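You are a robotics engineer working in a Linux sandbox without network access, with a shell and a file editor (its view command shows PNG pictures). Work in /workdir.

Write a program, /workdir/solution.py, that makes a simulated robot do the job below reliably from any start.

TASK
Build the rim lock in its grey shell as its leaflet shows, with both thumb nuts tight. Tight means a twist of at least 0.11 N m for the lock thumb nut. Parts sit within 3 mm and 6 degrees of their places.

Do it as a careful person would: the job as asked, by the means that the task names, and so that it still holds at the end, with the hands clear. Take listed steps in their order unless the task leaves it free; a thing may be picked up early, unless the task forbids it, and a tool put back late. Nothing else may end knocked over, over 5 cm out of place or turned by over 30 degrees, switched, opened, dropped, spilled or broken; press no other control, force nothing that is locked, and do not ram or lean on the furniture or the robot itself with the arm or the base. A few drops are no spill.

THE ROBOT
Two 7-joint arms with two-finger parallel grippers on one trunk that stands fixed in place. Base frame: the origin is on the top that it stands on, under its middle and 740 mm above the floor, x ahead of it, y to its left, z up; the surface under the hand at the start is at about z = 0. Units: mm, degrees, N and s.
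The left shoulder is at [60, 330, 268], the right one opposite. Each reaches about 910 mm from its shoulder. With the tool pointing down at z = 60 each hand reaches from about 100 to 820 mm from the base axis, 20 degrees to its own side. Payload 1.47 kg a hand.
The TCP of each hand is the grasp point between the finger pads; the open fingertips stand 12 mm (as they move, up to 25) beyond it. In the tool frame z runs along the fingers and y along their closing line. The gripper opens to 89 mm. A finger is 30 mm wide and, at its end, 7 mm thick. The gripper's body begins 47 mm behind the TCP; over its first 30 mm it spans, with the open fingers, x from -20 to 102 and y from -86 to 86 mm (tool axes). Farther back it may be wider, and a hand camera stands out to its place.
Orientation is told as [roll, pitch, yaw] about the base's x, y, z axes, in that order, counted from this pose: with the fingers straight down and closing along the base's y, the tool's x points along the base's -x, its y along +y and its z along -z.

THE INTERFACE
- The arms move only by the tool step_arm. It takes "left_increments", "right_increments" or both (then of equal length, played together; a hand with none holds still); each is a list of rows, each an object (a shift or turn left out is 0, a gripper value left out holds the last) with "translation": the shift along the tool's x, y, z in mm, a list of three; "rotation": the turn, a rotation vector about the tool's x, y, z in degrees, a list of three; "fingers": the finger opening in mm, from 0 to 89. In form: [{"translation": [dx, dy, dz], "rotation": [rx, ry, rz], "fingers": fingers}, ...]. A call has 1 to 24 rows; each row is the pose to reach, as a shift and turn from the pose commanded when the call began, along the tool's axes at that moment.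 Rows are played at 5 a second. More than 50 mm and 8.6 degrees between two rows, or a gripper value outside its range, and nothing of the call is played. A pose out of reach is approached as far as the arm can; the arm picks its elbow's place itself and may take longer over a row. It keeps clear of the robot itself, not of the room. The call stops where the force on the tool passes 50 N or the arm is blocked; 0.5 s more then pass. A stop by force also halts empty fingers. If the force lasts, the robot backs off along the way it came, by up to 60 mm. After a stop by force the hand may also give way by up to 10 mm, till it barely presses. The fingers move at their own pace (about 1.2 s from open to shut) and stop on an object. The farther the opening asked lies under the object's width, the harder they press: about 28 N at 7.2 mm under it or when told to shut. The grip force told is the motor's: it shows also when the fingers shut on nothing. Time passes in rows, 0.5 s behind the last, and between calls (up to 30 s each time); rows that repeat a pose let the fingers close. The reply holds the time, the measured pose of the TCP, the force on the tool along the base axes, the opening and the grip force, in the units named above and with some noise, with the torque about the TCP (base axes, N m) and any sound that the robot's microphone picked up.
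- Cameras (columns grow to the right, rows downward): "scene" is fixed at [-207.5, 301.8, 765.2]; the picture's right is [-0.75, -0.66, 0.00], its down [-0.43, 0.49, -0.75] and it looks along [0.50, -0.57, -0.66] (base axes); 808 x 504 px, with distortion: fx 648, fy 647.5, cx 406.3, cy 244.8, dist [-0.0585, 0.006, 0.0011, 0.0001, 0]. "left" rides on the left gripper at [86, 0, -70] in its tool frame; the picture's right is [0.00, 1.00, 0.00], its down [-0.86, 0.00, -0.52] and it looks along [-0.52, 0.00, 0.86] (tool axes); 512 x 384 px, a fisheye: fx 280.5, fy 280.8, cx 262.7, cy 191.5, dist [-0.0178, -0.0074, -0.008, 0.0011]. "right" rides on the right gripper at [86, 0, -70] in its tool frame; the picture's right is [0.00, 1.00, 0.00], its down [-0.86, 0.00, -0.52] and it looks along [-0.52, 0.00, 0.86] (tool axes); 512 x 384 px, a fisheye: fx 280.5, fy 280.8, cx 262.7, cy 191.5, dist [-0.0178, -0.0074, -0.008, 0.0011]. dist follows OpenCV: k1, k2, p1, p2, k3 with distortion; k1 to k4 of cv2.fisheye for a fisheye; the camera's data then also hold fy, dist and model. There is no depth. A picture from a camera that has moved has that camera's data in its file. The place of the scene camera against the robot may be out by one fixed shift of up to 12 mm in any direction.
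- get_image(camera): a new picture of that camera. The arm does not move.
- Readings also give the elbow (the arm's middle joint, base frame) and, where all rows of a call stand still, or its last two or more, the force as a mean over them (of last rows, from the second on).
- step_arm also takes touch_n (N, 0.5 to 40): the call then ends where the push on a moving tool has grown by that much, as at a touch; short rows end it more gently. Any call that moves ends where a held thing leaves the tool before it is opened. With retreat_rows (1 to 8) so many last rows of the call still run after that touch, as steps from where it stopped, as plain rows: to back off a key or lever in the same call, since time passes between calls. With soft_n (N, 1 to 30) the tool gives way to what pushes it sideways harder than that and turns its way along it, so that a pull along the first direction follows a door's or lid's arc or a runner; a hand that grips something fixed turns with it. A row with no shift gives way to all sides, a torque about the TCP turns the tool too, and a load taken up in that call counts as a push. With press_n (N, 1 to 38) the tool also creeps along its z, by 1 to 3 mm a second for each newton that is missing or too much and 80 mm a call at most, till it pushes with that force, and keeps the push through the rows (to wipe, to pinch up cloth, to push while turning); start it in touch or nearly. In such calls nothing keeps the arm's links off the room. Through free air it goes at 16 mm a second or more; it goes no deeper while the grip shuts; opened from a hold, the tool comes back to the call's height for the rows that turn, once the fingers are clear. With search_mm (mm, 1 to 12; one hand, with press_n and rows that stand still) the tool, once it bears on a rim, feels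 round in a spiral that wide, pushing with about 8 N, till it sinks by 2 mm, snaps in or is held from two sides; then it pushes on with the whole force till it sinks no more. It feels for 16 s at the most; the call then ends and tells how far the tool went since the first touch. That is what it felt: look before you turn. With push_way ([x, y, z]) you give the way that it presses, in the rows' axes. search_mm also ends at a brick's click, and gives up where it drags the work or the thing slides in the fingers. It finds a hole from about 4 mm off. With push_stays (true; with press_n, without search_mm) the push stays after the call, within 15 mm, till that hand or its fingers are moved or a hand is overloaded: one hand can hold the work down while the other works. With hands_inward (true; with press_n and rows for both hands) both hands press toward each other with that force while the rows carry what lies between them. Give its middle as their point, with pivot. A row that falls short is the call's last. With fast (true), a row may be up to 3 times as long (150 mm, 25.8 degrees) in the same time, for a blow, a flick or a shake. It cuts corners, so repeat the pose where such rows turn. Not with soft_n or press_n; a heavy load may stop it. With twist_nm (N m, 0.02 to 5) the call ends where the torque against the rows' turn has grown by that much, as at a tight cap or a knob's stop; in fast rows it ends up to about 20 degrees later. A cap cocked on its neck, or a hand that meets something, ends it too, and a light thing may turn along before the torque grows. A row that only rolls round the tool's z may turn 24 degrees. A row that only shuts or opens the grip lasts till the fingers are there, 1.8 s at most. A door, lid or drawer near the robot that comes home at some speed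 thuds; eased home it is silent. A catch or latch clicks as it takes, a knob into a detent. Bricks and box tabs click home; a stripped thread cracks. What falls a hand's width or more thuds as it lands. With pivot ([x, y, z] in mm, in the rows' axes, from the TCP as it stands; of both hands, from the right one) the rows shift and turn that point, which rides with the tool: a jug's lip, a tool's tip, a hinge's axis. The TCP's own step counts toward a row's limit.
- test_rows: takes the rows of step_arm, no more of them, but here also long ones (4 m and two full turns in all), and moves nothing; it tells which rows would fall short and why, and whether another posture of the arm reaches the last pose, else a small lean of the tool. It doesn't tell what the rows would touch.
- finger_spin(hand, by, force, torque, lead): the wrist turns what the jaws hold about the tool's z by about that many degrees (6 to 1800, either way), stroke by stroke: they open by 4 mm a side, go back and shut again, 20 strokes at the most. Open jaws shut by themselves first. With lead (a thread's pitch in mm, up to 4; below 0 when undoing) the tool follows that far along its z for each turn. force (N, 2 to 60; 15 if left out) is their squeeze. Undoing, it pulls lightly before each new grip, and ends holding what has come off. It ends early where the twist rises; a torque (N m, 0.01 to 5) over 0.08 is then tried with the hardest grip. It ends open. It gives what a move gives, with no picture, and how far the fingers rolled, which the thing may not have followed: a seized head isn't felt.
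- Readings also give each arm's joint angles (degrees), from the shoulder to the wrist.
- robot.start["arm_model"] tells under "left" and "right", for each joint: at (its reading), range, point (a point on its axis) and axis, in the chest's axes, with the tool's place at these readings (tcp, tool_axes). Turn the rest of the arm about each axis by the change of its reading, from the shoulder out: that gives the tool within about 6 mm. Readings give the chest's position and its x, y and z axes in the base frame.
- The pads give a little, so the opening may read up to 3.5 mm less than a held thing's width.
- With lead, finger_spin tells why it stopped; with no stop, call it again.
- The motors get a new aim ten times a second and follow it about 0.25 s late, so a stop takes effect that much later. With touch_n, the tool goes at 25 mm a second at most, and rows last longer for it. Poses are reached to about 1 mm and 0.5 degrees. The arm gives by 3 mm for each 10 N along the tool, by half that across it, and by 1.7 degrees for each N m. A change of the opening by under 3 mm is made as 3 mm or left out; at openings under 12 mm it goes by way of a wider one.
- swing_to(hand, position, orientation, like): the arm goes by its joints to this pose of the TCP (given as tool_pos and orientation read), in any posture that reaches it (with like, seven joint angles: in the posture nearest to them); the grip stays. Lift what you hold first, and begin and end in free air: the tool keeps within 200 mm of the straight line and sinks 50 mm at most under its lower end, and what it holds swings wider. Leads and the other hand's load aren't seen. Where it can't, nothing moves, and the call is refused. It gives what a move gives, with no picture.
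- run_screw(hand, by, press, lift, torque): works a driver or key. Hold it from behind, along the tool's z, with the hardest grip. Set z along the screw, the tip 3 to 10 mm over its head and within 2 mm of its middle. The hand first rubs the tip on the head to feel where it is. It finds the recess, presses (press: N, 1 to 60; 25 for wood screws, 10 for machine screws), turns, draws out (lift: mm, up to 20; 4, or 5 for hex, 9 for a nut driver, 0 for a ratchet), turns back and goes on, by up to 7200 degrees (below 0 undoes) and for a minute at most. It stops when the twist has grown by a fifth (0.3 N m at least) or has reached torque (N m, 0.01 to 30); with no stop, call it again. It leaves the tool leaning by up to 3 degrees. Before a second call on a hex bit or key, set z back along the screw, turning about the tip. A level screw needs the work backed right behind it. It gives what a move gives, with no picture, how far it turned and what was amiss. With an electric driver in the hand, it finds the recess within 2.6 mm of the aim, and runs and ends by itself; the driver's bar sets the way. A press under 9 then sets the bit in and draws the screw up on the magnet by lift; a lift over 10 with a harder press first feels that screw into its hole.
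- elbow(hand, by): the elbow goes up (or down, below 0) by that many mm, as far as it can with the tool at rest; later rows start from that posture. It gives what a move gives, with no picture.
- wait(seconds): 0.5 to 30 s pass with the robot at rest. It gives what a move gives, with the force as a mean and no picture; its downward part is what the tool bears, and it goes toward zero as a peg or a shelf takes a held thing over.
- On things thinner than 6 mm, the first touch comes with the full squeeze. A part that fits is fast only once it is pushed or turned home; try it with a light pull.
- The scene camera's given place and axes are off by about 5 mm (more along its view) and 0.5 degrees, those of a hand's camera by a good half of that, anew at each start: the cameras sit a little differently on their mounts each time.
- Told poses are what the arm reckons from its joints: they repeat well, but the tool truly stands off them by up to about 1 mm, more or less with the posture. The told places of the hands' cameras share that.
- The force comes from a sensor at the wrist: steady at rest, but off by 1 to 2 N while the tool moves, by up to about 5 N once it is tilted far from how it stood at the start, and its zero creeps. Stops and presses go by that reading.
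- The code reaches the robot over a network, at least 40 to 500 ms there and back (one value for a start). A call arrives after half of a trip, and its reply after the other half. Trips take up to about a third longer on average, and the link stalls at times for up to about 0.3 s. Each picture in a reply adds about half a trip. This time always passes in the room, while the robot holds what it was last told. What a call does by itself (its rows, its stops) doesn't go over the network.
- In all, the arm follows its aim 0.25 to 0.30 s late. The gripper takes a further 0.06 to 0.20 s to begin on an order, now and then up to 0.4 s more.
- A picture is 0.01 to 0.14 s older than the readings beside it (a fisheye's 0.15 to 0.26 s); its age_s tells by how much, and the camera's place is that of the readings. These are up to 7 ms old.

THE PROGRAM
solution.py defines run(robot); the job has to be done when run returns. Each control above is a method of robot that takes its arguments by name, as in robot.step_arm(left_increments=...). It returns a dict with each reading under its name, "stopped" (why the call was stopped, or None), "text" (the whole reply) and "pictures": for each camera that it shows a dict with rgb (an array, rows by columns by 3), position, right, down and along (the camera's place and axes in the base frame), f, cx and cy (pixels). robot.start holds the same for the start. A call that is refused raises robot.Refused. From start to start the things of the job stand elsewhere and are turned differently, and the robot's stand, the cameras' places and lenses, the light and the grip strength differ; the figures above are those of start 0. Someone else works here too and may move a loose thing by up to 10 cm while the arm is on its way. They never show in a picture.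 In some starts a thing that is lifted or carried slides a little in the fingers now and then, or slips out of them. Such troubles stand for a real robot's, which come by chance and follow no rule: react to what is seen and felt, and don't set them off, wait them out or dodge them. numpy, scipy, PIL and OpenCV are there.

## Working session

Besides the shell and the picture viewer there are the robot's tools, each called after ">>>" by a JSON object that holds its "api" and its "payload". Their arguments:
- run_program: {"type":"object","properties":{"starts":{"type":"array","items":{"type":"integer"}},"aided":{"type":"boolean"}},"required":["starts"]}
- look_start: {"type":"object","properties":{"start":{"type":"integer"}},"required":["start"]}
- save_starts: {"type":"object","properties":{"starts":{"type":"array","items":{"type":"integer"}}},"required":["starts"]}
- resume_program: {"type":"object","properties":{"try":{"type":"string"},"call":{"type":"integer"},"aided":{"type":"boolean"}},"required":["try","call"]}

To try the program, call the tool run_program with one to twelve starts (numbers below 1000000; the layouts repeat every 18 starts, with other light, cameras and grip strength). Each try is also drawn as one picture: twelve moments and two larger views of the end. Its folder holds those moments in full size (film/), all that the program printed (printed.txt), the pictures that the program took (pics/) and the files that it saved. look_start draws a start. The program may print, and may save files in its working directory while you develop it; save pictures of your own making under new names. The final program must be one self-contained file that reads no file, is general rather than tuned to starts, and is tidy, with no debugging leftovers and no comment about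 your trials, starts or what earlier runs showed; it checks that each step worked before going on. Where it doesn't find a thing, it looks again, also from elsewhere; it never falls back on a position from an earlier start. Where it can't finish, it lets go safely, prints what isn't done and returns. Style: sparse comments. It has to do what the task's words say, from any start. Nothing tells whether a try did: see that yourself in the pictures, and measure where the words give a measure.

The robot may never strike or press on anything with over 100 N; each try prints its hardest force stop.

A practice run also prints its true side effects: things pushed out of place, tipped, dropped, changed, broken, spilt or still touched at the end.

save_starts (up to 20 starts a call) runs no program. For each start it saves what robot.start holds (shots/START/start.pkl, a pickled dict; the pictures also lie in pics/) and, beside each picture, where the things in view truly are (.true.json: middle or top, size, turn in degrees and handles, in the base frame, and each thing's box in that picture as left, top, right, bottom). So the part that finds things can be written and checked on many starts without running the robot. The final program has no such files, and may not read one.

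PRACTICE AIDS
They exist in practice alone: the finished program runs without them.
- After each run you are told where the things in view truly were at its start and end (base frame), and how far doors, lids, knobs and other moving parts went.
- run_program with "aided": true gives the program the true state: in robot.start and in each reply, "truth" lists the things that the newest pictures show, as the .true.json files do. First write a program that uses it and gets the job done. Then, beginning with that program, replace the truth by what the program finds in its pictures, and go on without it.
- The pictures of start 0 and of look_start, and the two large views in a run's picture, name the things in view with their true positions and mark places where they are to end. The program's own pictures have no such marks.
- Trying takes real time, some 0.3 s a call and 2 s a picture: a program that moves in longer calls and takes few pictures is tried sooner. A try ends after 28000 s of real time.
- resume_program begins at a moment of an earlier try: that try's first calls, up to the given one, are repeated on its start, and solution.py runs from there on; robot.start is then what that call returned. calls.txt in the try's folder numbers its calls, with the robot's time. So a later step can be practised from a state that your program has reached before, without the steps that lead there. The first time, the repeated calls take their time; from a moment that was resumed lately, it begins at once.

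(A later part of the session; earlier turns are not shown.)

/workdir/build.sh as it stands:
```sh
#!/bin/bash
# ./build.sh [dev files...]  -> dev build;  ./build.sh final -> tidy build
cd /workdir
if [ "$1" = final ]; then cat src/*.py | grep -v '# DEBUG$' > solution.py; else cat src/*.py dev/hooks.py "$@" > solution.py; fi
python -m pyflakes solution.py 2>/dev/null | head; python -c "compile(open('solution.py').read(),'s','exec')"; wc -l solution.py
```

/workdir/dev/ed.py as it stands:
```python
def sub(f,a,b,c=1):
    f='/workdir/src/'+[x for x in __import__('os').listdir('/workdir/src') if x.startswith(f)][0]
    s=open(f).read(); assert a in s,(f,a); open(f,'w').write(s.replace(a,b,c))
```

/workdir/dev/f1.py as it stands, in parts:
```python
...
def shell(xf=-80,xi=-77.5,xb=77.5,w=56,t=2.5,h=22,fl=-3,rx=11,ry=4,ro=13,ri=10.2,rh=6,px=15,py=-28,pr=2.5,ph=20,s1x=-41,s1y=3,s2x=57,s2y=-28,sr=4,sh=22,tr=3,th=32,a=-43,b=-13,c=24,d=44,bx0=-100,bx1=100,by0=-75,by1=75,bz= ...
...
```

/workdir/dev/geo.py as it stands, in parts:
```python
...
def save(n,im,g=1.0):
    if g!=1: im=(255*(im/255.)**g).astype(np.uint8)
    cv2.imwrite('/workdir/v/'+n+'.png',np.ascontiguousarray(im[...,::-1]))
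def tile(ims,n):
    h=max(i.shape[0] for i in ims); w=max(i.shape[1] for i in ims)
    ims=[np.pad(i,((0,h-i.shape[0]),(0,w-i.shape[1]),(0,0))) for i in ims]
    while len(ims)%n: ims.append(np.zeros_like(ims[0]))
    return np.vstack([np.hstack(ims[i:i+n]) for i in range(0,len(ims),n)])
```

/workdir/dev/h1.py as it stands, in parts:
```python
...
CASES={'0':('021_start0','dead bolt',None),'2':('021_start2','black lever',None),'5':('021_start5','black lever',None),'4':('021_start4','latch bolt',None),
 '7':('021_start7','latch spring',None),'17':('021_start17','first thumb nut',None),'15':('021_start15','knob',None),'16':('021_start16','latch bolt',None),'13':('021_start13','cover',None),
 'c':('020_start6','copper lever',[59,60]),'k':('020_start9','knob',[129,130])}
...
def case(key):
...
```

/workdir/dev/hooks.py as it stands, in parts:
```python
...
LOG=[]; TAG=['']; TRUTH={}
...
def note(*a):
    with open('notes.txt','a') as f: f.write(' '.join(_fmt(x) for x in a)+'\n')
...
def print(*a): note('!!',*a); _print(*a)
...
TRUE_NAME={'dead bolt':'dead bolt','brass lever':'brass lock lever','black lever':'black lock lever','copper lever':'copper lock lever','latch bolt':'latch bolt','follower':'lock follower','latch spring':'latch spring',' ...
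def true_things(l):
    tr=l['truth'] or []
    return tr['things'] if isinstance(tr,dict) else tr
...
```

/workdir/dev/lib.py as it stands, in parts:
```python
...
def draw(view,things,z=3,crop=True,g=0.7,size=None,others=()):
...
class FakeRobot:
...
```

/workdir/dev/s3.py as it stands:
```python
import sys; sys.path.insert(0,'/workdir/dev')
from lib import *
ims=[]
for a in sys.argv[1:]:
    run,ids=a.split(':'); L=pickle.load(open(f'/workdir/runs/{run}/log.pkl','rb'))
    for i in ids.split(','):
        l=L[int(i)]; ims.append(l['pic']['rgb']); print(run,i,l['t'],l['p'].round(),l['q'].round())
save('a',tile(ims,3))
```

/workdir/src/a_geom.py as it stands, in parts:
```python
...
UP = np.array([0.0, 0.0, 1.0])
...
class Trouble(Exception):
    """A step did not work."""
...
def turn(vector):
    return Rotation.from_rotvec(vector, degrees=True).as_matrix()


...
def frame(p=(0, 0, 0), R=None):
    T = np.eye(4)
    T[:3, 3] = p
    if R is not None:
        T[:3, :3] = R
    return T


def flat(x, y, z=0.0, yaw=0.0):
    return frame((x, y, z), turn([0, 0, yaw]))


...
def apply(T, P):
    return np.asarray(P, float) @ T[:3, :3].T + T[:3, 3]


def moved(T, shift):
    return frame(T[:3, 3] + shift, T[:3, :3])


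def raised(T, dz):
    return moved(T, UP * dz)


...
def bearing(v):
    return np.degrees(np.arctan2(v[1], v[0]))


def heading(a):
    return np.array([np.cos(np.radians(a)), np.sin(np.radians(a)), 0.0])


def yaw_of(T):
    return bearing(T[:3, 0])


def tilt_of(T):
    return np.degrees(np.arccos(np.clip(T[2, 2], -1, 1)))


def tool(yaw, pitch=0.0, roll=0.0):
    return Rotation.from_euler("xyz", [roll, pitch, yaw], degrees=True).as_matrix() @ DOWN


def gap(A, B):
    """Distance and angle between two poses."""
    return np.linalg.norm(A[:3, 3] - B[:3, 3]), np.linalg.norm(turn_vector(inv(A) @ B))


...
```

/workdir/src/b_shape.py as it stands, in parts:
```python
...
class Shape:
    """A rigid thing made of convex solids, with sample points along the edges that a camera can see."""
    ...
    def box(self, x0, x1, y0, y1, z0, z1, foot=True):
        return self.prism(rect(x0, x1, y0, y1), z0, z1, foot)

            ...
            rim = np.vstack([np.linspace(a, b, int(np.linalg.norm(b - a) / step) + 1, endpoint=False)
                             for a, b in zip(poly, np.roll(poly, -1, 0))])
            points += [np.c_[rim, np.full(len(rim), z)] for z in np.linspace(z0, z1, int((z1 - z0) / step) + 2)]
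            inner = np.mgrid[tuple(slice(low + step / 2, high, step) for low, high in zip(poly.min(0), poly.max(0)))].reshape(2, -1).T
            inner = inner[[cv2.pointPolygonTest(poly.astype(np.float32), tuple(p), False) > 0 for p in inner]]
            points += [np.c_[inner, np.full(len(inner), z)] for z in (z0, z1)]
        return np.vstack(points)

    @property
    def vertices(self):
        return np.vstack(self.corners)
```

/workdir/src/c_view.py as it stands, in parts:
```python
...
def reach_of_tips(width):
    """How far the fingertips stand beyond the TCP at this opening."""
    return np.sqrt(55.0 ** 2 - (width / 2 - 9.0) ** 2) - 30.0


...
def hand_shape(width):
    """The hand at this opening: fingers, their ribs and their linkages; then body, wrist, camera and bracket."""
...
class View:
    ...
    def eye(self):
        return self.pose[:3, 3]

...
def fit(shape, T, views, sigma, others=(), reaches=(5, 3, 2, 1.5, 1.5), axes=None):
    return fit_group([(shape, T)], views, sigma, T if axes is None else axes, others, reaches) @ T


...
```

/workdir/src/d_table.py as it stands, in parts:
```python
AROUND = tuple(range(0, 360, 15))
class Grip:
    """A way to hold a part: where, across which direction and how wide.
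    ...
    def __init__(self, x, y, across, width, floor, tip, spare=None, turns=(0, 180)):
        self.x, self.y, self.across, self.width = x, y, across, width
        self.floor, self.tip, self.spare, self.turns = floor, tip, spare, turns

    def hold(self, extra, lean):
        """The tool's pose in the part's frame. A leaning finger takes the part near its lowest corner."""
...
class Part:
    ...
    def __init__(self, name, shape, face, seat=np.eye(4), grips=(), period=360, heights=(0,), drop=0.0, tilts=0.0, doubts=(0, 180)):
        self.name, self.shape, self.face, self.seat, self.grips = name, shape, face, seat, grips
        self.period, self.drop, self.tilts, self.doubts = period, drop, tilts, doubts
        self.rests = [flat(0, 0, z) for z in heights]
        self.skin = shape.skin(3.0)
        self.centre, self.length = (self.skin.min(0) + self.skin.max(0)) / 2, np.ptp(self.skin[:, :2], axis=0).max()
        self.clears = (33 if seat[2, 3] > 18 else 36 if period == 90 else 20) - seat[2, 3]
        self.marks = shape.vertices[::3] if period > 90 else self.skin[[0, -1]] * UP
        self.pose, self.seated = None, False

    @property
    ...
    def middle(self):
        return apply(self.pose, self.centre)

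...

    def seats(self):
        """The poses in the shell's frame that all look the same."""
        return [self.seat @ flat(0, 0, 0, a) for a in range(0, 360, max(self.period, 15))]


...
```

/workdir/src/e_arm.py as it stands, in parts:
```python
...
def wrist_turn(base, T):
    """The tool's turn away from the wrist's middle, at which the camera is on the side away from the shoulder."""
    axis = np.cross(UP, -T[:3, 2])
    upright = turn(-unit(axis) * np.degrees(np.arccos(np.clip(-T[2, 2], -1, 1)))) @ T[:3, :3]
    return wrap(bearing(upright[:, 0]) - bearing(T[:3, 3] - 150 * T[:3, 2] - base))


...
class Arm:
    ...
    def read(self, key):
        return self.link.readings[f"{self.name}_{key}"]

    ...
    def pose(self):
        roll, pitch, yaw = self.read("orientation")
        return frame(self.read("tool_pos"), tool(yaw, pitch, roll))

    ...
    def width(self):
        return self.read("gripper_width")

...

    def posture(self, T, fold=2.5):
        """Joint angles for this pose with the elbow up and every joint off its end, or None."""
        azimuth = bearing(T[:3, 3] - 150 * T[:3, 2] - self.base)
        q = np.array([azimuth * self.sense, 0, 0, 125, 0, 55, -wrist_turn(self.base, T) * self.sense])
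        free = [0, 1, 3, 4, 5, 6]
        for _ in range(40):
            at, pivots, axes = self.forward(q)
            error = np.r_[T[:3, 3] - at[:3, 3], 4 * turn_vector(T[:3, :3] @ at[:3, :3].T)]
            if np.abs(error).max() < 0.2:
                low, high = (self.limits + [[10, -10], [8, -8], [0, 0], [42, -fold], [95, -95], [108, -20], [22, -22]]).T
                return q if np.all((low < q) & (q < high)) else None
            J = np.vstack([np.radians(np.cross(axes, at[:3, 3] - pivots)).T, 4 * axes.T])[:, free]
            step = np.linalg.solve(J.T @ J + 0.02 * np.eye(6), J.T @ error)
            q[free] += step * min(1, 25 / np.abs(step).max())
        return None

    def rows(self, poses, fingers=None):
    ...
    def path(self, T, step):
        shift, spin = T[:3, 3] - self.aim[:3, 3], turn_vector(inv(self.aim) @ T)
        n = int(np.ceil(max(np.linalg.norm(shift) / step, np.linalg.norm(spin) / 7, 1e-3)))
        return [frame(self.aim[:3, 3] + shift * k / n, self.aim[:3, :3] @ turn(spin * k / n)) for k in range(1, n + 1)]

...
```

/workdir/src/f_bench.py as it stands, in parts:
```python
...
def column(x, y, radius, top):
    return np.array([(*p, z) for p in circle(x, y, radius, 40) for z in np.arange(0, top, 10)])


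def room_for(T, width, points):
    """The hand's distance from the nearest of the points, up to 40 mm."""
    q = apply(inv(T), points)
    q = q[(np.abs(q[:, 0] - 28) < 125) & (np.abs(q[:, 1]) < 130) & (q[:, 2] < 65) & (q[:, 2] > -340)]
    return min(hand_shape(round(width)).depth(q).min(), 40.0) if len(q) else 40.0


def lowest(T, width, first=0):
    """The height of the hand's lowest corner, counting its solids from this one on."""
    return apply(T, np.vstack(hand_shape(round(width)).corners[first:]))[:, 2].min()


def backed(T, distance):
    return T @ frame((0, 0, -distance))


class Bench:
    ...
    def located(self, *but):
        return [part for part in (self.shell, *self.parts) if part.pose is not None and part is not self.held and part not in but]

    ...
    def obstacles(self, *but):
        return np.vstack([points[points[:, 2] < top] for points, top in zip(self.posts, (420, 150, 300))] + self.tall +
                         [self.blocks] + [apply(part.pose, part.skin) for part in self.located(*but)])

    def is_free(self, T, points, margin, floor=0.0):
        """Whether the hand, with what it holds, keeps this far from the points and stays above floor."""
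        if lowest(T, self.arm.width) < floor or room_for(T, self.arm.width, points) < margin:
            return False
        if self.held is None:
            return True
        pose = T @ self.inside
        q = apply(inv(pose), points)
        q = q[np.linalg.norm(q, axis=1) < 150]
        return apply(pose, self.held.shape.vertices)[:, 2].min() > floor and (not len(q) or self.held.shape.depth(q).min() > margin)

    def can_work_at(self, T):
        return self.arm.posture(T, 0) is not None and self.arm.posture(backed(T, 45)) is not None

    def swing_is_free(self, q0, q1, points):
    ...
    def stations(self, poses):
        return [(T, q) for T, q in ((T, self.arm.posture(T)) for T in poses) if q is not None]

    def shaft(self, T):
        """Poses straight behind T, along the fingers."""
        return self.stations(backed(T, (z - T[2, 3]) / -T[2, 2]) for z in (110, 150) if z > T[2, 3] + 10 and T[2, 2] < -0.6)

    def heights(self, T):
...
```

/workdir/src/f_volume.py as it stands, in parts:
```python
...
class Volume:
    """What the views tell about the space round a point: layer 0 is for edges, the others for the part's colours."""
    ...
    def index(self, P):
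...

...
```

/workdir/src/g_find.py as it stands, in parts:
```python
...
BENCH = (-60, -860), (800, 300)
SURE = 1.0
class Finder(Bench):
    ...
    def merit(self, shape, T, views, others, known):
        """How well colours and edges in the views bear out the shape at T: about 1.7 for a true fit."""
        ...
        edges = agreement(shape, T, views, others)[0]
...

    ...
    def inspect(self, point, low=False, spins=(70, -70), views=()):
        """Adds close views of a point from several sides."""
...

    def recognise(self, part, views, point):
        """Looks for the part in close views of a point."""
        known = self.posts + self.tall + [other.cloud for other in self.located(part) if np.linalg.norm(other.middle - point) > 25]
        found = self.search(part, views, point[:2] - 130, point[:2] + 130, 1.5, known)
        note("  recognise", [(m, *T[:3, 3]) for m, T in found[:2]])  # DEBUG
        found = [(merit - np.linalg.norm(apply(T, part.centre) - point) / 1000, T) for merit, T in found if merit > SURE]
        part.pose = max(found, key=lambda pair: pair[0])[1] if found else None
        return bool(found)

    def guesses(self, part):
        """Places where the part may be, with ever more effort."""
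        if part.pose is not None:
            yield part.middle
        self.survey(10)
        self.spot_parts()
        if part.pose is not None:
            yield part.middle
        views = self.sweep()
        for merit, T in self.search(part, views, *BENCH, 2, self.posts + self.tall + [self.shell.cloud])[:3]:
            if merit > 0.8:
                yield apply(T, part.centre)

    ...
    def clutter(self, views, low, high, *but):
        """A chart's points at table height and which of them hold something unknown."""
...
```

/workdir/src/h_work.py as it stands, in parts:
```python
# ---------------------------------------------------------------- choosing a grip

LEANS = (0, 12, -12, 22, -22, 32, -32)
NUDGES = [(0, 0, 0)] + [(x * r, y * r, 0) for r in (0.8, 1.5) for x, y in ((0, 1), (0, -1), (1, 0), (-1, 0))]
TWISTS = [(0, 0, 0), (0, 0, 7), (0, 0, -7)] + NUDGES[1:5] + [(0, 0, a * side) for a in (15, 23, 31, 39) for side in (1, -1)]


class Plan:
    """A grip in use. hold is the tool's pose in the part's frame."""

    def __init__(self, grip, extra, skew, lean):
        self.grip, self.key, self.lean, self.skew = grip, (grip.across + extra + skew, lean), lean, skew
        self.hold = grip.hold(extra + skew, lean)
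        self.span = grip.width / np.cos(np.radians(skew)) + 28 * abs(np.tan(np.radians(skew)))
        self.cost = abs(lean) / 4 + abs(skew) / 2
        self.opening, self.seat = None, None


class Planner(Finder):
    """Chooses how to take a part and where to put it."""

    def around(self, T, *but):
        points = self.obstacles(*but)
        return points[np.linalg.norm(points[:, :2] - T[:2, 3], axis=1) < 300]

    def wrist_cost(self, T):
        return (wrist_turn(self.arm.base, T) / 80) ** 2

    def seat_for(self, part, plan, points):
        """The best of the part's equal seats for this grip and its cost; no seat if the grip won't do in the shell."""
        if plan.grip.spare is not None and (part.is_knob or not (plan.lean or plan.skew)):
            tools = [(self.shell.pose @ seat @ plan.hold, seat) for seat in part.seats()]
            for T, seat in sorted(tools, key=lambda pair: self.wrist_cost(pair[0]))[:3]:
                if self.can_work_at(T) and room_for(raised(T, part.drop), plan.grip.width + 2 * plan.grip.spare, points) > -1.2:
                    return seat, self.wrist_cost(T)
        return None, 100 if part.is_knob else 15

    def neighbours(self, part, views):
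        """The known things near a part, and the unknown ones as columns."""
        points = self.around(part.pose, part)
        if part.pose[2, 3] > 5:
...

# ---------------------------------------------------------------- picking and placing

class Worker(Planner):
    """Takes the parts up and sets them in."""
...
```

```bash
cd /workdir && head -3 runs/022_start8/printed.txt | cut -c1-250; python - <<'E'
import sys; sys.path.insert(0,'dev')
from lib import *
w=Worker(FakeRobot(8)); arm=w.arm; print(arm.limits.T, arm.base, arm.pivots[:3])
# clearance of the hand from the arm's column for the tested poses
P=np.array([104.5,-404,12.]); out=bearing(P-arm.base)
for d in (0,25,-25,50,-50):
  for lean in (32,42):
    R=turn(heading(out+d+90)*lean)@tool(out+d+180); T=frame(P-R[:,2]*20,R)
    pts=apply(T,[(0,s*30,-z) for z in (0,60,100,150) for s in (1,-1)]); print(d,lean,np.linalg.norm(pts[:,:2]-arm.base[:2],axis=1).round(), room_for(T,30,w.posts[1]).round(1))
E
python dev/s3.py 021_start8:77,78,79 >/dev/null
```

```text
0 32 0 [-59. -19.   0. 175.   0.  55.   0.] every row is in reach
0 32 180 no posture None
0 32 90 [-59. -19.   0. 175.   0.  55. -90.] right hand would fall short: row 6, 7, 8, 9 (row 6: the arm would meet the robot's body; short by 5.0 mm and 0.0 degrees; no clear posture reaches the last pose from here)
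[[-175. -116. -175.   -3. -175.  -95. -175.]
 [ 175.  118.  175.  181.  175.  178.  175.]] [  60.17 -330.02    0.  ] [[  60.17 -330.02  268.  ]
 [  60.17 -330.02  268.  ]
 [ -28.48 -191.29  510.4 ]]
0 32 [101. 101. 132. 132. 153. 153. 179. 179.] 8.5
0 42 [104. 104. 143. 143. 169. 169. 202. 202.] 7.3
25 32 [111.  89. 138. 121. 157. 142. 181. 168.] 1.9
25 42 [113.  92. 148. 132. 172. 159. 203. 192.] 1.9
-25 32 [ 89. 111. 121. 138. 142. 157. 168. 181.] 1.5
-25 42 [ 92. 113. 132. 148. 159. 172. 192. 203.] 1.2
50 32 [117.  75. 137. 104. 153. 124. 174. 150.] -2.5
50 42 [118.  78. 145. 115. 166. 140. 195. 173.] -2.5
-50 32 [ 75. 117. 104. 137. 124. 153. 150. 174.] -2.2
-50 42 [ 78. 118. 115. 145. 140. 166. 173. 195.] -1.8
```

View /workdir/v/a.png

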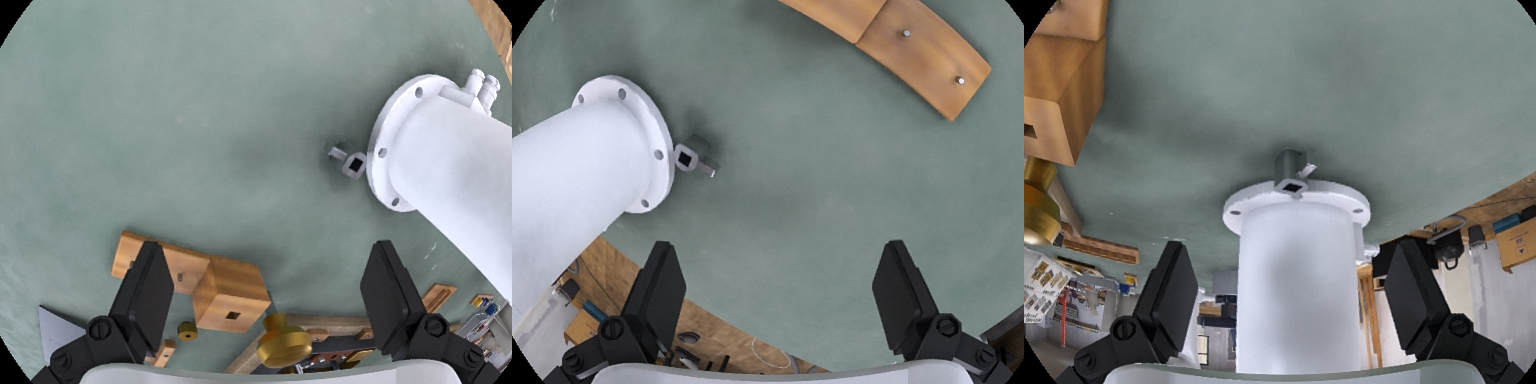

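```bash
cd /workdir && python - <<'E'
import re
s=open('src/h_work.py').read()
i=s.index('# ---------------------------------------------------------------- picking and placing')
open('src/i_work.py','w').write(s[i:])
open('src/h_plan.py','w').write('''# ---------------------------------------------------------------- choosing a grip

LEANS = (0, 12, -12, 22, -22, 32, -32)
LEANINGS = np.array([tool(0, pitch, roll) for pitch in range(-35, 81, 5) for roll in range(-45, 46, 5)])


class Plan:
    """A grip in use. hold is the tool's pose in the part's frame, span the gap that the fingers need to come down."""

    def __init__(self, grip, hold, span, cost, lean=0, skew=0):
        self.grip, self.hold, self.span, self.cost, self.lean, self.skew = grip, hold, span, cost, lean, skew
        self.opening, self.seat = None, None


def usual_plans(part):
    """The part's own grips, also leaning and askew."""
    for grip, lean in itertools.product(part.grips, LEANS):
        for extra, skew in itertools.product(grip.turns, (0,) if grip.turns is AROUND else (0, 15, -15, 28, -28)):
            span = grip.width / np.cos(np.radians(skew)) + 28 * abs(np.tan(np.radians(skew)))
            cost = abs(lean) / 4 + abs(skew) / 2 + 3 * (part.length > 140) * abs(heading(extra)[1]) + 1 + part.is_knob * heading(4 * extra)[0]
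            yield Plan(grip, grip.hold(extra + skew, lean), span, cost, lean, skew)


def pinch_turns(pose):
    """Tool turns that close along one of the pose's axes, or a little more level than it, with their costs."""
    for axis, level, lean in itertools.product([*pose[:3, :3].T, *-pose[:3, :3].T], (0, 15, 30), (0, 15, -15, 30, -30, 42, -40, 54, 63)):
        slope = np.degrees(np.arcsin(axis[2].clip(-1, 1)))
        roll = np.sign(slope) * max(abs(slope) - level, 0)
        if abs(slope) > level - 10 and abs(roll) < 48 and np.hypot(lean, roll) < 64:
            yield turn(UP * (bearing(axis) - 90)) @ turn([roll, 0, 0]) @ tool(0, lean), np.hypot(lean, roll) / 10


def pinches(part):
    """Ways to take a part that lies anyhow. They cost more the less they bite and the less upright they can set it down."""
    skin = apply(part.pose, part.shape.skin(1 + part.length / 60))
    anchors, floor = np.random.default_rng(0).permutation(skin)[:40 + 80 * (part.length > 140)], skin[:, 2].min()
    for R, cost in pinch_turns(part.pose):
        q, weight = (skin @ R).astype(np.float32), apply(part.pose, part.weight) @ R
        cost += np.degrees(np.arccos((LEANINGS[:, 2] @ R.T @ part.pose[:3, 2]).max().clip(-1, 1))) / 4
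        for depth, shift in itertools.product((3, 7), (-8, 0, 8)):
            tips = anchors @ R + (shift, 0, depth)
            for _ in range(2):
                bite = np.minimum(14 - np.abs(q[:, 0] - tips[:, :1]), tips[:, 2:] - q[:, 2])
                sides = [np.where(bite > 0, side * q[:, 1], -1e4) for side in (1, -1)]
                high, low = (y.max(1) for y in sides)
                tips[:, 1], width = (high - low) / 2, high + low
                under = floor - tips @ R[2] + 14 * abs(R[2, 0]) + (width.clip(0) / 2 + 9) * abs(R[2, 1])
                tips[:, 2] += under.clip(0) / R[2, 2]
            pads = [(y > y.max(1, keepdims=True) - 0.8) * bite.clip(0, 6) for y in sides]
            first, second = (pad @ q[:, ::2] / (pad.sum(1, keepdims=True) + 1e-6) for pad in pads)
            bite, slope = np.minimum(*(pad.max(1) for pad in pads)), np.linalg.norm(first - second, axis=1) / width.clip(8)
            costs = cost + 2 * (6 - bite) + 12 * slope + np.linalg.norm((first + second) / 2 - weight[::2], axis=1) / 6 + 4 * (7 - width).clip(0)
            for k in np.flatnonzero((bite > 1.4) & (slope < 0.7) & (width < 78) & (under < 0.5)):
                hold = inv(part.pose) @ backed(frame(R @ tips[k], R), reach_of_tips(width[k]))
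                yield Plan(Grip(0, 0, 0, float(width[k]), None, None), hold, float(width[k]), costs[k])


class Planner(Finder):
    """Chooses how to take a part and where to put it."""

    def around(self, T, *but):
        points = self.obstacles(*but)
        return points[np.linalg.norm(points[:, :2] - T[:2, 3], axis=1) < 300]

    def wrist_cost(self, T):
        return (wrist_turn(self.arm.base, T) / 80) ** 2

    def seat_for(self, part, plan, points):
        """The best of the part's equal seats for this grip and its cost; no seat if the grip won't do in the shell."""
        if plan.grip.spare is not None and (part.is_knob or not (plan.lean or plan.skew)):
            tools = [(self.shell.pose @ seat @ plan.hold, seat) for seat in part.seats()]
            for T, seat in sorted(tools, key=lambda pair: self.wrist_cost(pair[0]))[:3]:
                if self.can_work_at(T) and room_for(raised(T, part.drop), plan.grip.width + 2 * plan.grip.spare, points) > -1.2:
                    return seat, self.wrist_cost(T)
        return None, 100 if part.is_knob else 15

    def neighbours(self, part, views):
        """The known things near a part, and the unknown ones as columns."""
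        points = self.around(part.pose, part)
        if part.bottom > self.table + 4:
            return points
        chart, taken = self.clutter(views, part.middle[:2] - 90, part.middle[:2] + 90)
        feet = chart.points[taken]
        for other in self.located():
            feet = feet[np.min([other.shape.depth(apply(inv(other.pose), feet + UP * z)) for z in (0, 10, 20)], 0) > 4]
        return np.vstack([points] + [feet + UP * z for z in (1, 10, 20, 30, 38)])

    def clearance(self, part, plan, points):
        """Sets the plan's opening. Returns the room that the hand then has on its way to the part."""
        grip, T = plan.grip, part.pose @ plan.hold
        low = T if grip.floor is None else raised(T, grip.floor - grip.tip + 1)
        for spare in (5, 2.5, 1.5)[:2 + grip.is_pinch]:
            plan.opening = plan.span + 2 * spare
            room = room_for(low, plan.opening, points)
            if room > 0 or not grip.is_pinch:
                room = min(room, room_for(low, plan.span + 1, points) + 2, *(room_for(backed(T, d), plan.opening, points) for d in (10, 20, 45)))
            if room > 1.5:
                break
        return room

    def cheapest(self, part, plans, near, failed):
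        inside, own, best = self.around(self.shell.pose, part), apply(part.pose, part.skin), None
        plans = [plan for plan in plans if plan.span < 82 and (part.pose @ plan.hold)[2, 2] < -0.42]
        for plan in plans:
            plan.cost += self.wrist_cost(part.pose @ plan.hold)
            for distance, angle in (gap(plan.hold, hold) for hold in failed):
                plan.cost += 25 * np.exp(-(angle / 15) ** 2 - (distance / 12) ** 2)
        for plan in sorted(plans, key=lambda plan: plan.cost):
            grip, T = plan.grip, part.pose @ plan.hold
            if best and plan.cost + 15 * grip.is_pinch > best.cost:
                break
            if lowest(T, grip.width, 4) < 10 or (part.is_knob and lowest(T, plan.span + 10) < self.table):
                continue
            room = self.clearance(part, plan, near)
            plan.cost += max(0, 6 - room) / 2 + (room < 0.5) * (20 - 3 * room)
            if (best and plan.cost + 15 * grip.is_pinch > best.cost) or (grip.is_pinch and room < -1):
                continue
            if ((plan.lean or plan.skew or grip.is_pinch) and room_for(T, plan.opening, own) < 0.5) or not self.can_work_at(T):
                continue
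            plan.seat, cost = self.seat_for(part, plan, inside)
            plan.cost += cost
            if (not best or plan.cost < best.cost) and self.clears_body(T, plan.opening):
                best = plan
        return best

    def choose(self, part, views, failed):
        """The cheapest way to take the part from where it lies."""
        near = self.neighbours(part, views)
        plans = [self.cheapest(part, usual_plans(part), near, failed) if tilt_of(part.pose) < 7 or part.is_knob else None]
        if not plans[0] or plans[0].cost > 30:
            plans.append(self.cheapest(part, pinches(part), near[near[:, 2] > part.bottom + 0.7], failed))
        if not any(plans):
            raise Trouble(f"the {part.name} is out of reach")
        best = min(filter(None, plans), key=lambda plan: plan.cost)
        note("  plan", "pinch" if best.grip.is_pinch else (best.grip.across, best.lean, best.skew), tilt_of(part.pose @ best.hold @ np.diag([1, -1, -1, 1])), "cost", best.cost, "span", best.span, "opening", best.opening, "seat", best.seat is not None)  # DEBUG
        return best

    def uprights(self, part):
        """Poses of the held part on the table at the origin, as upright as the hand can lean, then ever less so."""
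        hold, last = inv(self.inside), -20
        for P in [np.eye(4)] * bool(hold[2, 2] < -0.6) + sorted((frame(R=R) @ self.inside for R in LEANINGS), key=tilt_of):
            P = moved(P, -apply(P, part.centre))
            bottom, fingers = apply(P, part.shape.vertices)[:, 2].min(), lowest(P @ hold, self.arm.width + 10)
            P = raised(P, -min(bottom, fingers + 0.5))
            if tilt_of(P) > last + 8 and fingers > bottom - 12 and lowest(P @ hold, self.arm.width + 10, 4) > 8:
                last = tilt_of(P)
                yield P

    def free_places(self, part):
        """Poses on bare table from which the held part is easily taken again, best first."""
        chart, taken = self.clutter([], *BENCH)
        spots = chart.points[::6, ::6].reshape(-1, 3) * (1, 1, 0)
        room = 3 * ndimage.distance_transform_edt(~taken & chart.seen)[::6, ::6].ravel() - part.length / 2
        points = self.obstacles()
        room = np.minimum(room, spatial.cKDTree(points[::4, :2]).query(spots[:, :2])[0] - part.length / 2)
        cost = np.abs(np.linalg.norm(spots - self.arm.base, axis=1) - 380) / 40 + np.linalg.norm(spots - self.arm.aim[:3, 3], axis=1) / 120
        cost += np.maximum(0, 45 + 25 * self.plan.grip.is_pinch - room) / 3 + 100 * (room < 15) + 100 * (np.linalg.norm(spots, axis=1) < 240)
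        inside = self.around(self.shell.pose)
        again = [plan for plan in usual_plans(part) if plan.cost < 2.1 and self.seat_for(part, plan, inside)[0] is not None][::1 + 2 * (part.period < 180)]
        for upright, spot in itertools.product(itertools.islice(self.uprights(part), 6), spots[np.argsort(cost)[:40]]):
            poses = [flat(*spot, a) @ upright for a in range(0, 360, 20)]
            costs = [self.wrist_cost(P @ inv(self.inside)) + min([self.wrist_cost(flat(*spot, yaw_of(P)) @ plan.hold) for plan in again] or [0]) for P in poses]
            for k in np.argsort(costs)[:4 + 8 * self.plan.grip.is_pinch]:
                T = poses[k] @ inv(self.inside)
                if min(room_for(pose, self.arm.width + 12, points) for pose in (T, backed(T, 45))) > 8 and self.can_work_at(T):
                    yield poses[k]
                    break


''')
import os; os.remove('src/h_work.py')
import sys; sys.path.insert(0,'dev')
from ed import sub
sub('d_t','''        self.floor, self.tip, self.spare, self.turns = floor, tip, spare, turns
''','''        self.floor, self.tip, self.spare, self.turns = floor, tip, spare, turns
        self.is_pinch = tip is None
''')
sub('d_t','''        self.pose, self.seated = None, False
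''','''        inner = np.random.default_rng(0).uniform(self.skin.min(0), self.skin.max(0), (2000, 3))
        self.weight = inner[shape.depth(inner) < 0].mean(0)
        self.pose, self.seated, self.fallen = None, False, False
''')
sub('d_t','''    @property
    def cloud(self):''','''    @property
    def bottom(self):
        return apply(self.pose, self.shape.vertices)[:, 2].min()

    @property
    def cloud(self):''')
sub('d_t','''    def seats(self):''','''    def tidied(self, T):
        """The pose among those that look like T that is simplest to work with."""
        about = frame(self.centre)
        if self.period == 180:
            T = min((T @ about @ frame(R=turn([a, 0, 0])) @ inv(about) for a in range(0, 360, 90)), key=tilt_of)
        if self.period < 180 and tilt_of(T) > 20:
            T = T @ flat(0, 0, 0, bearing(T[2]) + 90)
        if tilt_of(T) < 2.5:
            T = flat(*apply(T, self.centre), yaw_of(T)) @ inv(about)
        return T

    def seats(self):''')
sub('e_','''    def posture(self, T, fold=2.5):
        """Joint angles for this pose with the elbow up and every joint off its end, or None."""''','''    def posture(self, T, fold=2.5, roll=16):
        """Joint angles for this pose with the elbow up and every joint off its end, or None."""''')
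sub('e_','[108, -20], [22, -22]]','[108, -20], [roll, -roll]]')
sub('f_b','''        return self.arm.posture(T, 0) is not None and self.arm.posture(backed(T, 45)) is not None
''','''        return self.arm.posture(T, 0, 22) is not None and self.arm.posture(backed(T, 45), 3, 22) is not None

    def clears_body(self, T, opening):
        """Asks the robot about poses close to its own column."""
        if np.linalg.norm(T[:2, 3] - self.arm.base[:2]) > 170:
            return True
        text = self.link.robot.test_rows(**{f"{self.arm.name}_increments": self.arm.rows([backed(T, 45), backed(T, -4)], opening)})["text"]
        note("    test", text[:200])  # DEBUG
        return "no clear posture" not in text
''')
sub('f_b','''        """Poses straight behind T, along the fingers."""
        return self.stations(backed(T, (z - T[2, 3]) / -T[2, 2]) for z in (110, 150) if z > T[2, 3] + 10 and T[2, 2] < -0.6)
''','''        """Poses behind T along the fingers, or straight above it where they lean far."""
        way = T[:3, 2] / T[2, 2] if T[2, 2] < -0.7 else UP
        return self.stations(moved(T, way * (z - T[2, 3])) for z in (110, 150) if z > T[2, 3] + 10)
''')
sub('g_','''    def guesses(self, part):''','''    def hunt(self, part, views, point):
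        """The part's likeliest pose near a point, however it lies, as (merit, pose)."""
        near = [other for other in self.located(part) if np.linalg.norm(other.middle - point) < 280]
        others, about = [other.thing for other in near], frame(part.centre)

        def rated(T):
            T = part.tidied(fit(part.shape, T, views, (3, 3, 3, 8, 8, 8), others, (6, 4, 3, 2, 1.5, 1.5), T @ about))
            skin = apply(T, part.skin)
            sunk = np.min([skin[:, 2] - self.table] + [shape.depth(apply(inv(P), skin)) for shape, P in others], 0)
            return self.merit(part.shape, T, views, others, ()) + 0.07 * np.sign(T[2, 2] + 0.2) - 5 * np.mean(sunk < -1.3) - max(sunk.min() - 5, 0), T

        found = sorted(map(rated, Volume(part, views, self.tint, point, self.table, near).poses(part)), key=lambda pair: pair[0])[-2:]
        found += [rated(T @ about @ frame(R=turn(180 * axis)) @ inv(about)) for _, T in found for axis in np.eye(3)]
        return max(found, key=lambda pair: pair[0])

    def guesses(self, part):''')
sub('g_','''        found = [(merit - np.linalg.norm(apply(T, part.centre) - point) / 1000, T) for merit, T in found if merit > SURE]
''','''        found = [(merit + 0.12, T) for merit, T in found if merit > SURE]
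        if part.fallen or not found or found[0][0] < 1.4:
            if len(views) < 3:
                views[:] = self.inspect(point, spins=(130, 0, -130), views=views)
            found.append(self.hunt(part, views, point))
            note("  hunt", found[-1][0], apply(found[-1][1], part.centre), yaw_of(found[-1][1]), tilt_of(found[-1][1]), true_list(part))  # DEBUG
        found = [(merit - np.linalg.norm(apply(T, part.centre) - point) / 1000, T) for merit, T in found if merit > SURE]
''')
E
cat >> dev/hooks.py <<'E'
def true_list(part): return [(t['centre'],t['yaw'],t['tilt']) for t in true_things(LOG[-1]) if t['name']==TRUE_NAME[part.name]]
E
cat > dev/h2.py <<'E'
import sys; sys.path.insert(0,'/workdir/dev')
from h1 import *
import lib; lib.true_list=lambda p:''
for key in sys.argv[1:] or CASES:
    w,part,views,tr=case(key); pt=np.array(tr['centre'])+(20,-15,0); t0=time.time(); w.clears_body=lambda *a:True
    m,part.pose=w.hunt(part,views,pt); t1=time.time()
    print(key,part.name,tr['centre'],tr['yaw'],tr['tilt'],'found %.2f'%m,part.middle.round(),round(yaw_of(part.pose)),round(tilt_of(part.pose)),'%.0fs'%(t1-t0))
    try: plan=w.choose(part,views,[])
    except Trouble as e: print(e); continue
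    t2=time.time(); T=part.pose@plan.hold; w.held,w.plan,w.inside=part,plan,inv(plan.hold); w.link.readings['right_gripper_width']=plan.span
    P=next(w.free_places(part),None); print('     choose %.0fs place %.0fs'%(t2-t1,time.time()-t2),None if P is None else (P[:3,3].round(),round(tilt_of(P)),'tool lean',round(180-tilt_of(P@plan.hold))))
    fingers=Shape(None,1.5); tip=reach_of_tips(plan.opening)
    for s in (1,-1): fingers.box(-14,14,*sorted((s*plan.opening/2,s*(plan.opening/2+7))),tip-25,tip)
    IM=globals().setdefault('IM',[]); IM+=[cv2.resize(draw(v,[part.thing,(fingers,T)],size=380),(380,330)) for v in views[:2]]
save('a',tile(IM,6))
E
./build.sh; timeout 570 python dev/h2.py 2>&1 | tail -50
```

```text
1845 solution.py
```

```bash
cd /workdir; timeout 100 python -u -m cProfile -o /tmp/prof dev/h2.py 4 2>&1 | tail; python -c "
import pstats; pstats.Stats('/tmp/prof').sort_stats('cumtime').print_stats(22)" | tail -26 | cut -c1-150
```

```text
4 latch bolt [381.0, -205.0, 43.0] -89.0 40 found 1.66 [ 380. -206.   42.] -89 38 8s
  plan pinch 0.0 cost 20.16101967646526 span 30.776824951171875 opening 40.776824951171875 seat False
     choose 2s place 1s (array([ 117., -611.,    2.]), 0, 'tool lean', 38)

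   ncalls  tottime  percall  cumtime  percall filename:lineno(function)
    409/1    0.005    0.000   11.579   11.579 {built-in method builtins.exec}
        1    0.001    0.001   11.579   11.579 dev/h2.py:1(<module>)
        1    0.002    0.002    7.882    7.882 /workdir/src/g_find.py:161(hunt)
       22    0.002    0.000    4.254    0.193 /workdir/src/g_find.py:166(rated)
       22    0.000    0.000    3.512    0.160 /workdir/src/c_view.py:174(fit)
       22    0.017    0.001    3.512    0.160 /workdir/src/c_view.py:153(fit_group)
37380/36158    0.025    0.000    3.165    0.000 {built-in method builtins.sorted}
      660    0.026    0.000    3.033    0.005 /workdir/src/c_view.py:93(edges)
      660    0.080    0.000    2.814    0.004 /workdir/src/c_view.py:85(visible)
     7184    1.085    0.000    2.349    0.000 /workdir/src/b_shape.py:99(hides)
        1    0.119    0.119    2.343    2.343 /workdir/src/f_volume.py:47(poses)
  903/323    0.011    0.000    2.151    0.007 {built-in method builtins.sum}
      145    0.001    0.000    2.140    0.015 /workdir/src/f_volume.py:43(score)
      435    0.951    0.002    2.137    0.005 /workdir/src/f_volume.py:44(<genexpr>)
        1    0.004    0.004    2.013    2.013 /workdir/src/h_plan.py:126(choose)
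        1    0.052    0.052    2.006    2.006 /workdir/src/h_plan.py:101(cheapest)
    94342    1.763    0.000    1.763    0.000 {method 'reduce' of 'numpy.ufunc' objects}
        1    0.058    0.058    1.282    1.282 /workdir/src/f_volume.py:26(__init__)
        4    0.092    0.023    1.178    0.294 /workdir/src/f_volume.py:3(voxel_marks)
      300    0.415    0.001    0.970    0.003 /workdir/src/f_volume.py:40(index)
    11445    0.505    0.000    0.967    0.000 /workdir/src/h_plan.py:33(pinches)
    11502    0.008    0.000    0.956    0.000 /workdir/src/h_plan.py:65(wrist_cost)
```

```bash
cd /workdir && (timeout 200 python -u dev/h2.py 0 2 5 7 17 15 16 c k > /tmp/o1 2>&1; cat /tmp/o1 | cut -c1-170)
```

```text
0 dead bolt [317.0, -241.0, 36.0] -78.0 90 found 1.49 [ 317. -240.   36.] -78 90 7s
  plan pinch 0.1896681196590385 cost 32.42568323901716 span 16.500015258789062 opening 19.500015258789062 seat False
     choose 8s place 1s (array([ -64., -622.,   10.]), 45, 'tool lean', 45)
2 black lever [308.0, -242.0, 30.0] -90.0 32 found 1.38 [ 307. -242.   30.] -90 32 6s
  plan pinch 31.515365957876945 cost 73.64759623163854 span 4.994476318359375 opening 7.994476318359375 seat False
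     choose 90s place 1s (array([ -60., -644.,   11.]), 16, 'tool lean', 46)
5 black lever [333.0, 9.0, 39.0] 18.0 20 found 1.42 [333.   9.  39.] 18 21 5s
  plan pinch 11.012927233320308 cost 28.82577861426568 span 66.29998779296875 opening 69.29998779296875 seat False
     choose 52s place 1s (array([ 444., -284.,    0.]), 0, 'tool lean', 18)
7 latch spring [336.0, -403.0, 32.0] -66.0 26 found 1.71 [ 336. -403.   32.] 114 26 5s
```

```bash
cd /workdir && python - <<'E'
import sys; sys.path.insert(0,'dev')
from ed import sub
sub('h_','''def pinches(part):
    """Ways to take a part that lies anyhow. They cost more the less they bite and the less upright they can set it down."""
''','''def finger_room(tips, width, points):
    """How much wider than width each finger can open among the points, all in the tool's axes."""
    depth = tips[:, 2:] - points[:, 2]
    room = np.abs(points[:, 1] - tips[:, 1:2]) - width[:, None] / 2
    in_the_way = (np.abs(points[:, 0] - tips[:, :1]) < 14.8) & (depth > -0.3) & (room > -1)
    return np.where(in_the_way, room - np.where(depth > 7.3, 14.4, 7), 9).min(1, initial=9)


def pinches(part, near):
    """Ways to take a part that lies anyhow. They cost more the less they bite and the less upright they can set it down."""
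    near = near[part.shape.depth(apply(inv(part.pose), near)) < 30]
''')
sub('h_','''            for k in np.flatnonzero((bite > 1.4) & (slope < 0.7) & (width < 78) & (under < 0.5)):
                hold''','''            good = np.flatnonzero((bite > 1.4) & (slope < 0.7) & (width < 78) & (under < 0.5))
            good = good[finger_room(tips[good], width[good], near @ R) > 0.8]
            for k in good[np.argsort(costs[good])[:4]]:
                hold''')
sub('h_','''            plans.append(self.cheapest(part, pinches(part), near[near[:, 2] > part.bottom + 0.7], failed))''','''            near = near[near[:, 2] > part.bottom + 0.7]
            plans.append(self.cheapest(part, pinches(part, near), near, failed))''')
sub('h_','[:40 + 80 * (part.length > 140)]','[:120]')
sub('h_','''        return points[np.linalg.norm(points[:, :2] - T[:2, 3], axis=1) < 300]''','''        return points[np.linalg.norm(points[:, :2] - T[:2, 3], axis=1) < 300].astype(np.float32)''')
sub('f_b','''    q = q[(np.abs(q[:, 0] - 28) < 125) & (np.abs(q[:, 1]) < 130) & (q[:, 2] < 65) & (q[:, 2] > -340)]
    return min(hand_shape(round(width)).depth(q).min(), 40.0) if len(q) else 40.0''','''    reach = np.where(q[:, 2] > -20, 30, 125)
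    q = q[(np.abs(q[:, 0]) < reach) & (np.abs(q[:, 1]) < width / 2 + reach * 0.4 + 20) & (q[:, 2] < 38) & (q[:, 2] > -315)]
    return min(hand_shape(round(width)).depth(q).min(), 15.0) if len(q) else 15.0''')
sub('f_b','up to 40 mm','up to about 15 mm')
sub('f_b','room_for(T, self.arm.width, points) < margin','room_for(T, self.arm.width, points) < margin')
E
grep -n "15, 60\|15, 85" src/*.py | cut -c1-60;  (timeout 400 python -u dev/h2.py > /tmp/o1 2>&1; cat /tmp/o1 | cut -c1-170)
```

```text
src/f_bench.py:152:            if all(np.linalg.norm(view.ey
src/g_find.py:21:        places = [(a, 250, 320, 12) for a i
src/g_find.py:74:            if arm.posture(T) is not None a
0 dead bolt [317.0, -241.0, 36.0] -78.0 90 found 1.49 [ 317. -240.   36.] -78 90 7s
  plan pinch 0.1896681196590385 cost 32.2438346460944 span 16.500015258789062 opening 19.500015258789062 seat False
     choose 2s place 1s (array([ -64., -622.,   10.]), 45, 'tool lean', 45)
2 black lever [308.0, -242.0, 30.0] -90.0 32 found 1.38 [ 307. -242.   30.] -90 32 6s
the black lever is out of reach
5 black lever [333.0, 9.0, 39.0] 18.0 20 found 1.42 [333.   9.  39.] 18 21 6s
  plan pinch 31.77997936665931 cost 27.697039319459826 span 66.29998779296875 opening 76.29998779296875 seat False
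     choose 1s place 1s (array([ 444., -284.,    0.]), 0, 'tool lean', 12)
4 latch bolt [381.0, -205.0, 43.0] -89.0 40 found 1.66 [ 380. -206.   42.] -89 38 8s
  plan pinch 8.653206697376216 cost 18.852914384421556 span 7.79998779296875 opening 17.79998779296875 seat False
     choose 2s place 1s (array([ 123., -609.,   11.]), 2, 'tool lean', 35)
7 latch spring [336.0, -403.0, 32.0] -66.0 26 found 1.71 [ 336. -403.   32.] 114 26 5s
  plan pinch 27.420943662020008 cost 51.809874397854294 span 6.0 opening 9.0 seat False
     choose 2s place 1s (array([ 138., -698.,    0.]), 0, 'tool lean', 27)
17 first thumb nut [356.0, -194.0, 52.0] 138.0 0 found 2.01 [ 356. -193.   52.] -39 0 4s
  plan (0, 0, 0) 0.0 cost 3.4840575961732294 span 19.3 opening 24.3 seat True
     choose 0s place 1s (array([ 282., -644.,    0.]), 0, 'tool lean', 0)
15 knob [334.0, -375.0, 83.0] 98.0 0 found 1.61 [ 334. -375.   83.] 8 0 7s
  plan (0, 0, 0) 0.0 cost 0.3499528804409795 span 46.8 opening 56.8 seat True
     choose 0s place 1s (array([ 192., -680.,    0.]), 0, 'tool lean', 0)
16 latch bolt [477.0, -156.0, 13.0] -65.0 139 found 1.85 [ 477. -156.   12.] -65 140 6s
  plan pinch 31.42784301945042 cost 42.49359470833726 span 13.31378173828125 opening 23.31378173828125 seat False
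     choose 4s place 2s (array([ 146., -630.,   58.]), 70, 'tool lean', 70)
13 cover [241.0, -386.0, 29.0] -90.0 23 found 1.72 [ 241. -386.   29.] -90 23 7s
  plan pinch 15.000047667987626 cost 19.099395821666636 span 32.199981689453125 opening 42.199981689453125 seat False
     choose 4s place 0s (array([  84., -698.,    0.]), 0, 'tool lean', 38)
c copper lever [335.0, -340.0, 33.0] -96.0 40 found 1.92 [ 334. -340.   33.] -96 40 4s
  plan pinch 24.42902457875982 cost 31.698279501151674 span 24.82452392578125 opening 34.82452392578125 seat False
     choose 2s place 0s (array([ 156., -698.,    8.]), 0, 'tool lean', 16)
k knob [43.0, -555.0, 15.0] -165.0 72 found 1.33 [  43. -555.   15.] 15 72 3s
  plan pinch 0.0 cost 109.85474035499263 span 44.599998474121094 opening 54.599998474121094 seat False
     choose 17s place 0s (array([ -28., -720.,    2.]), 37, 'tool lean', 35)
```

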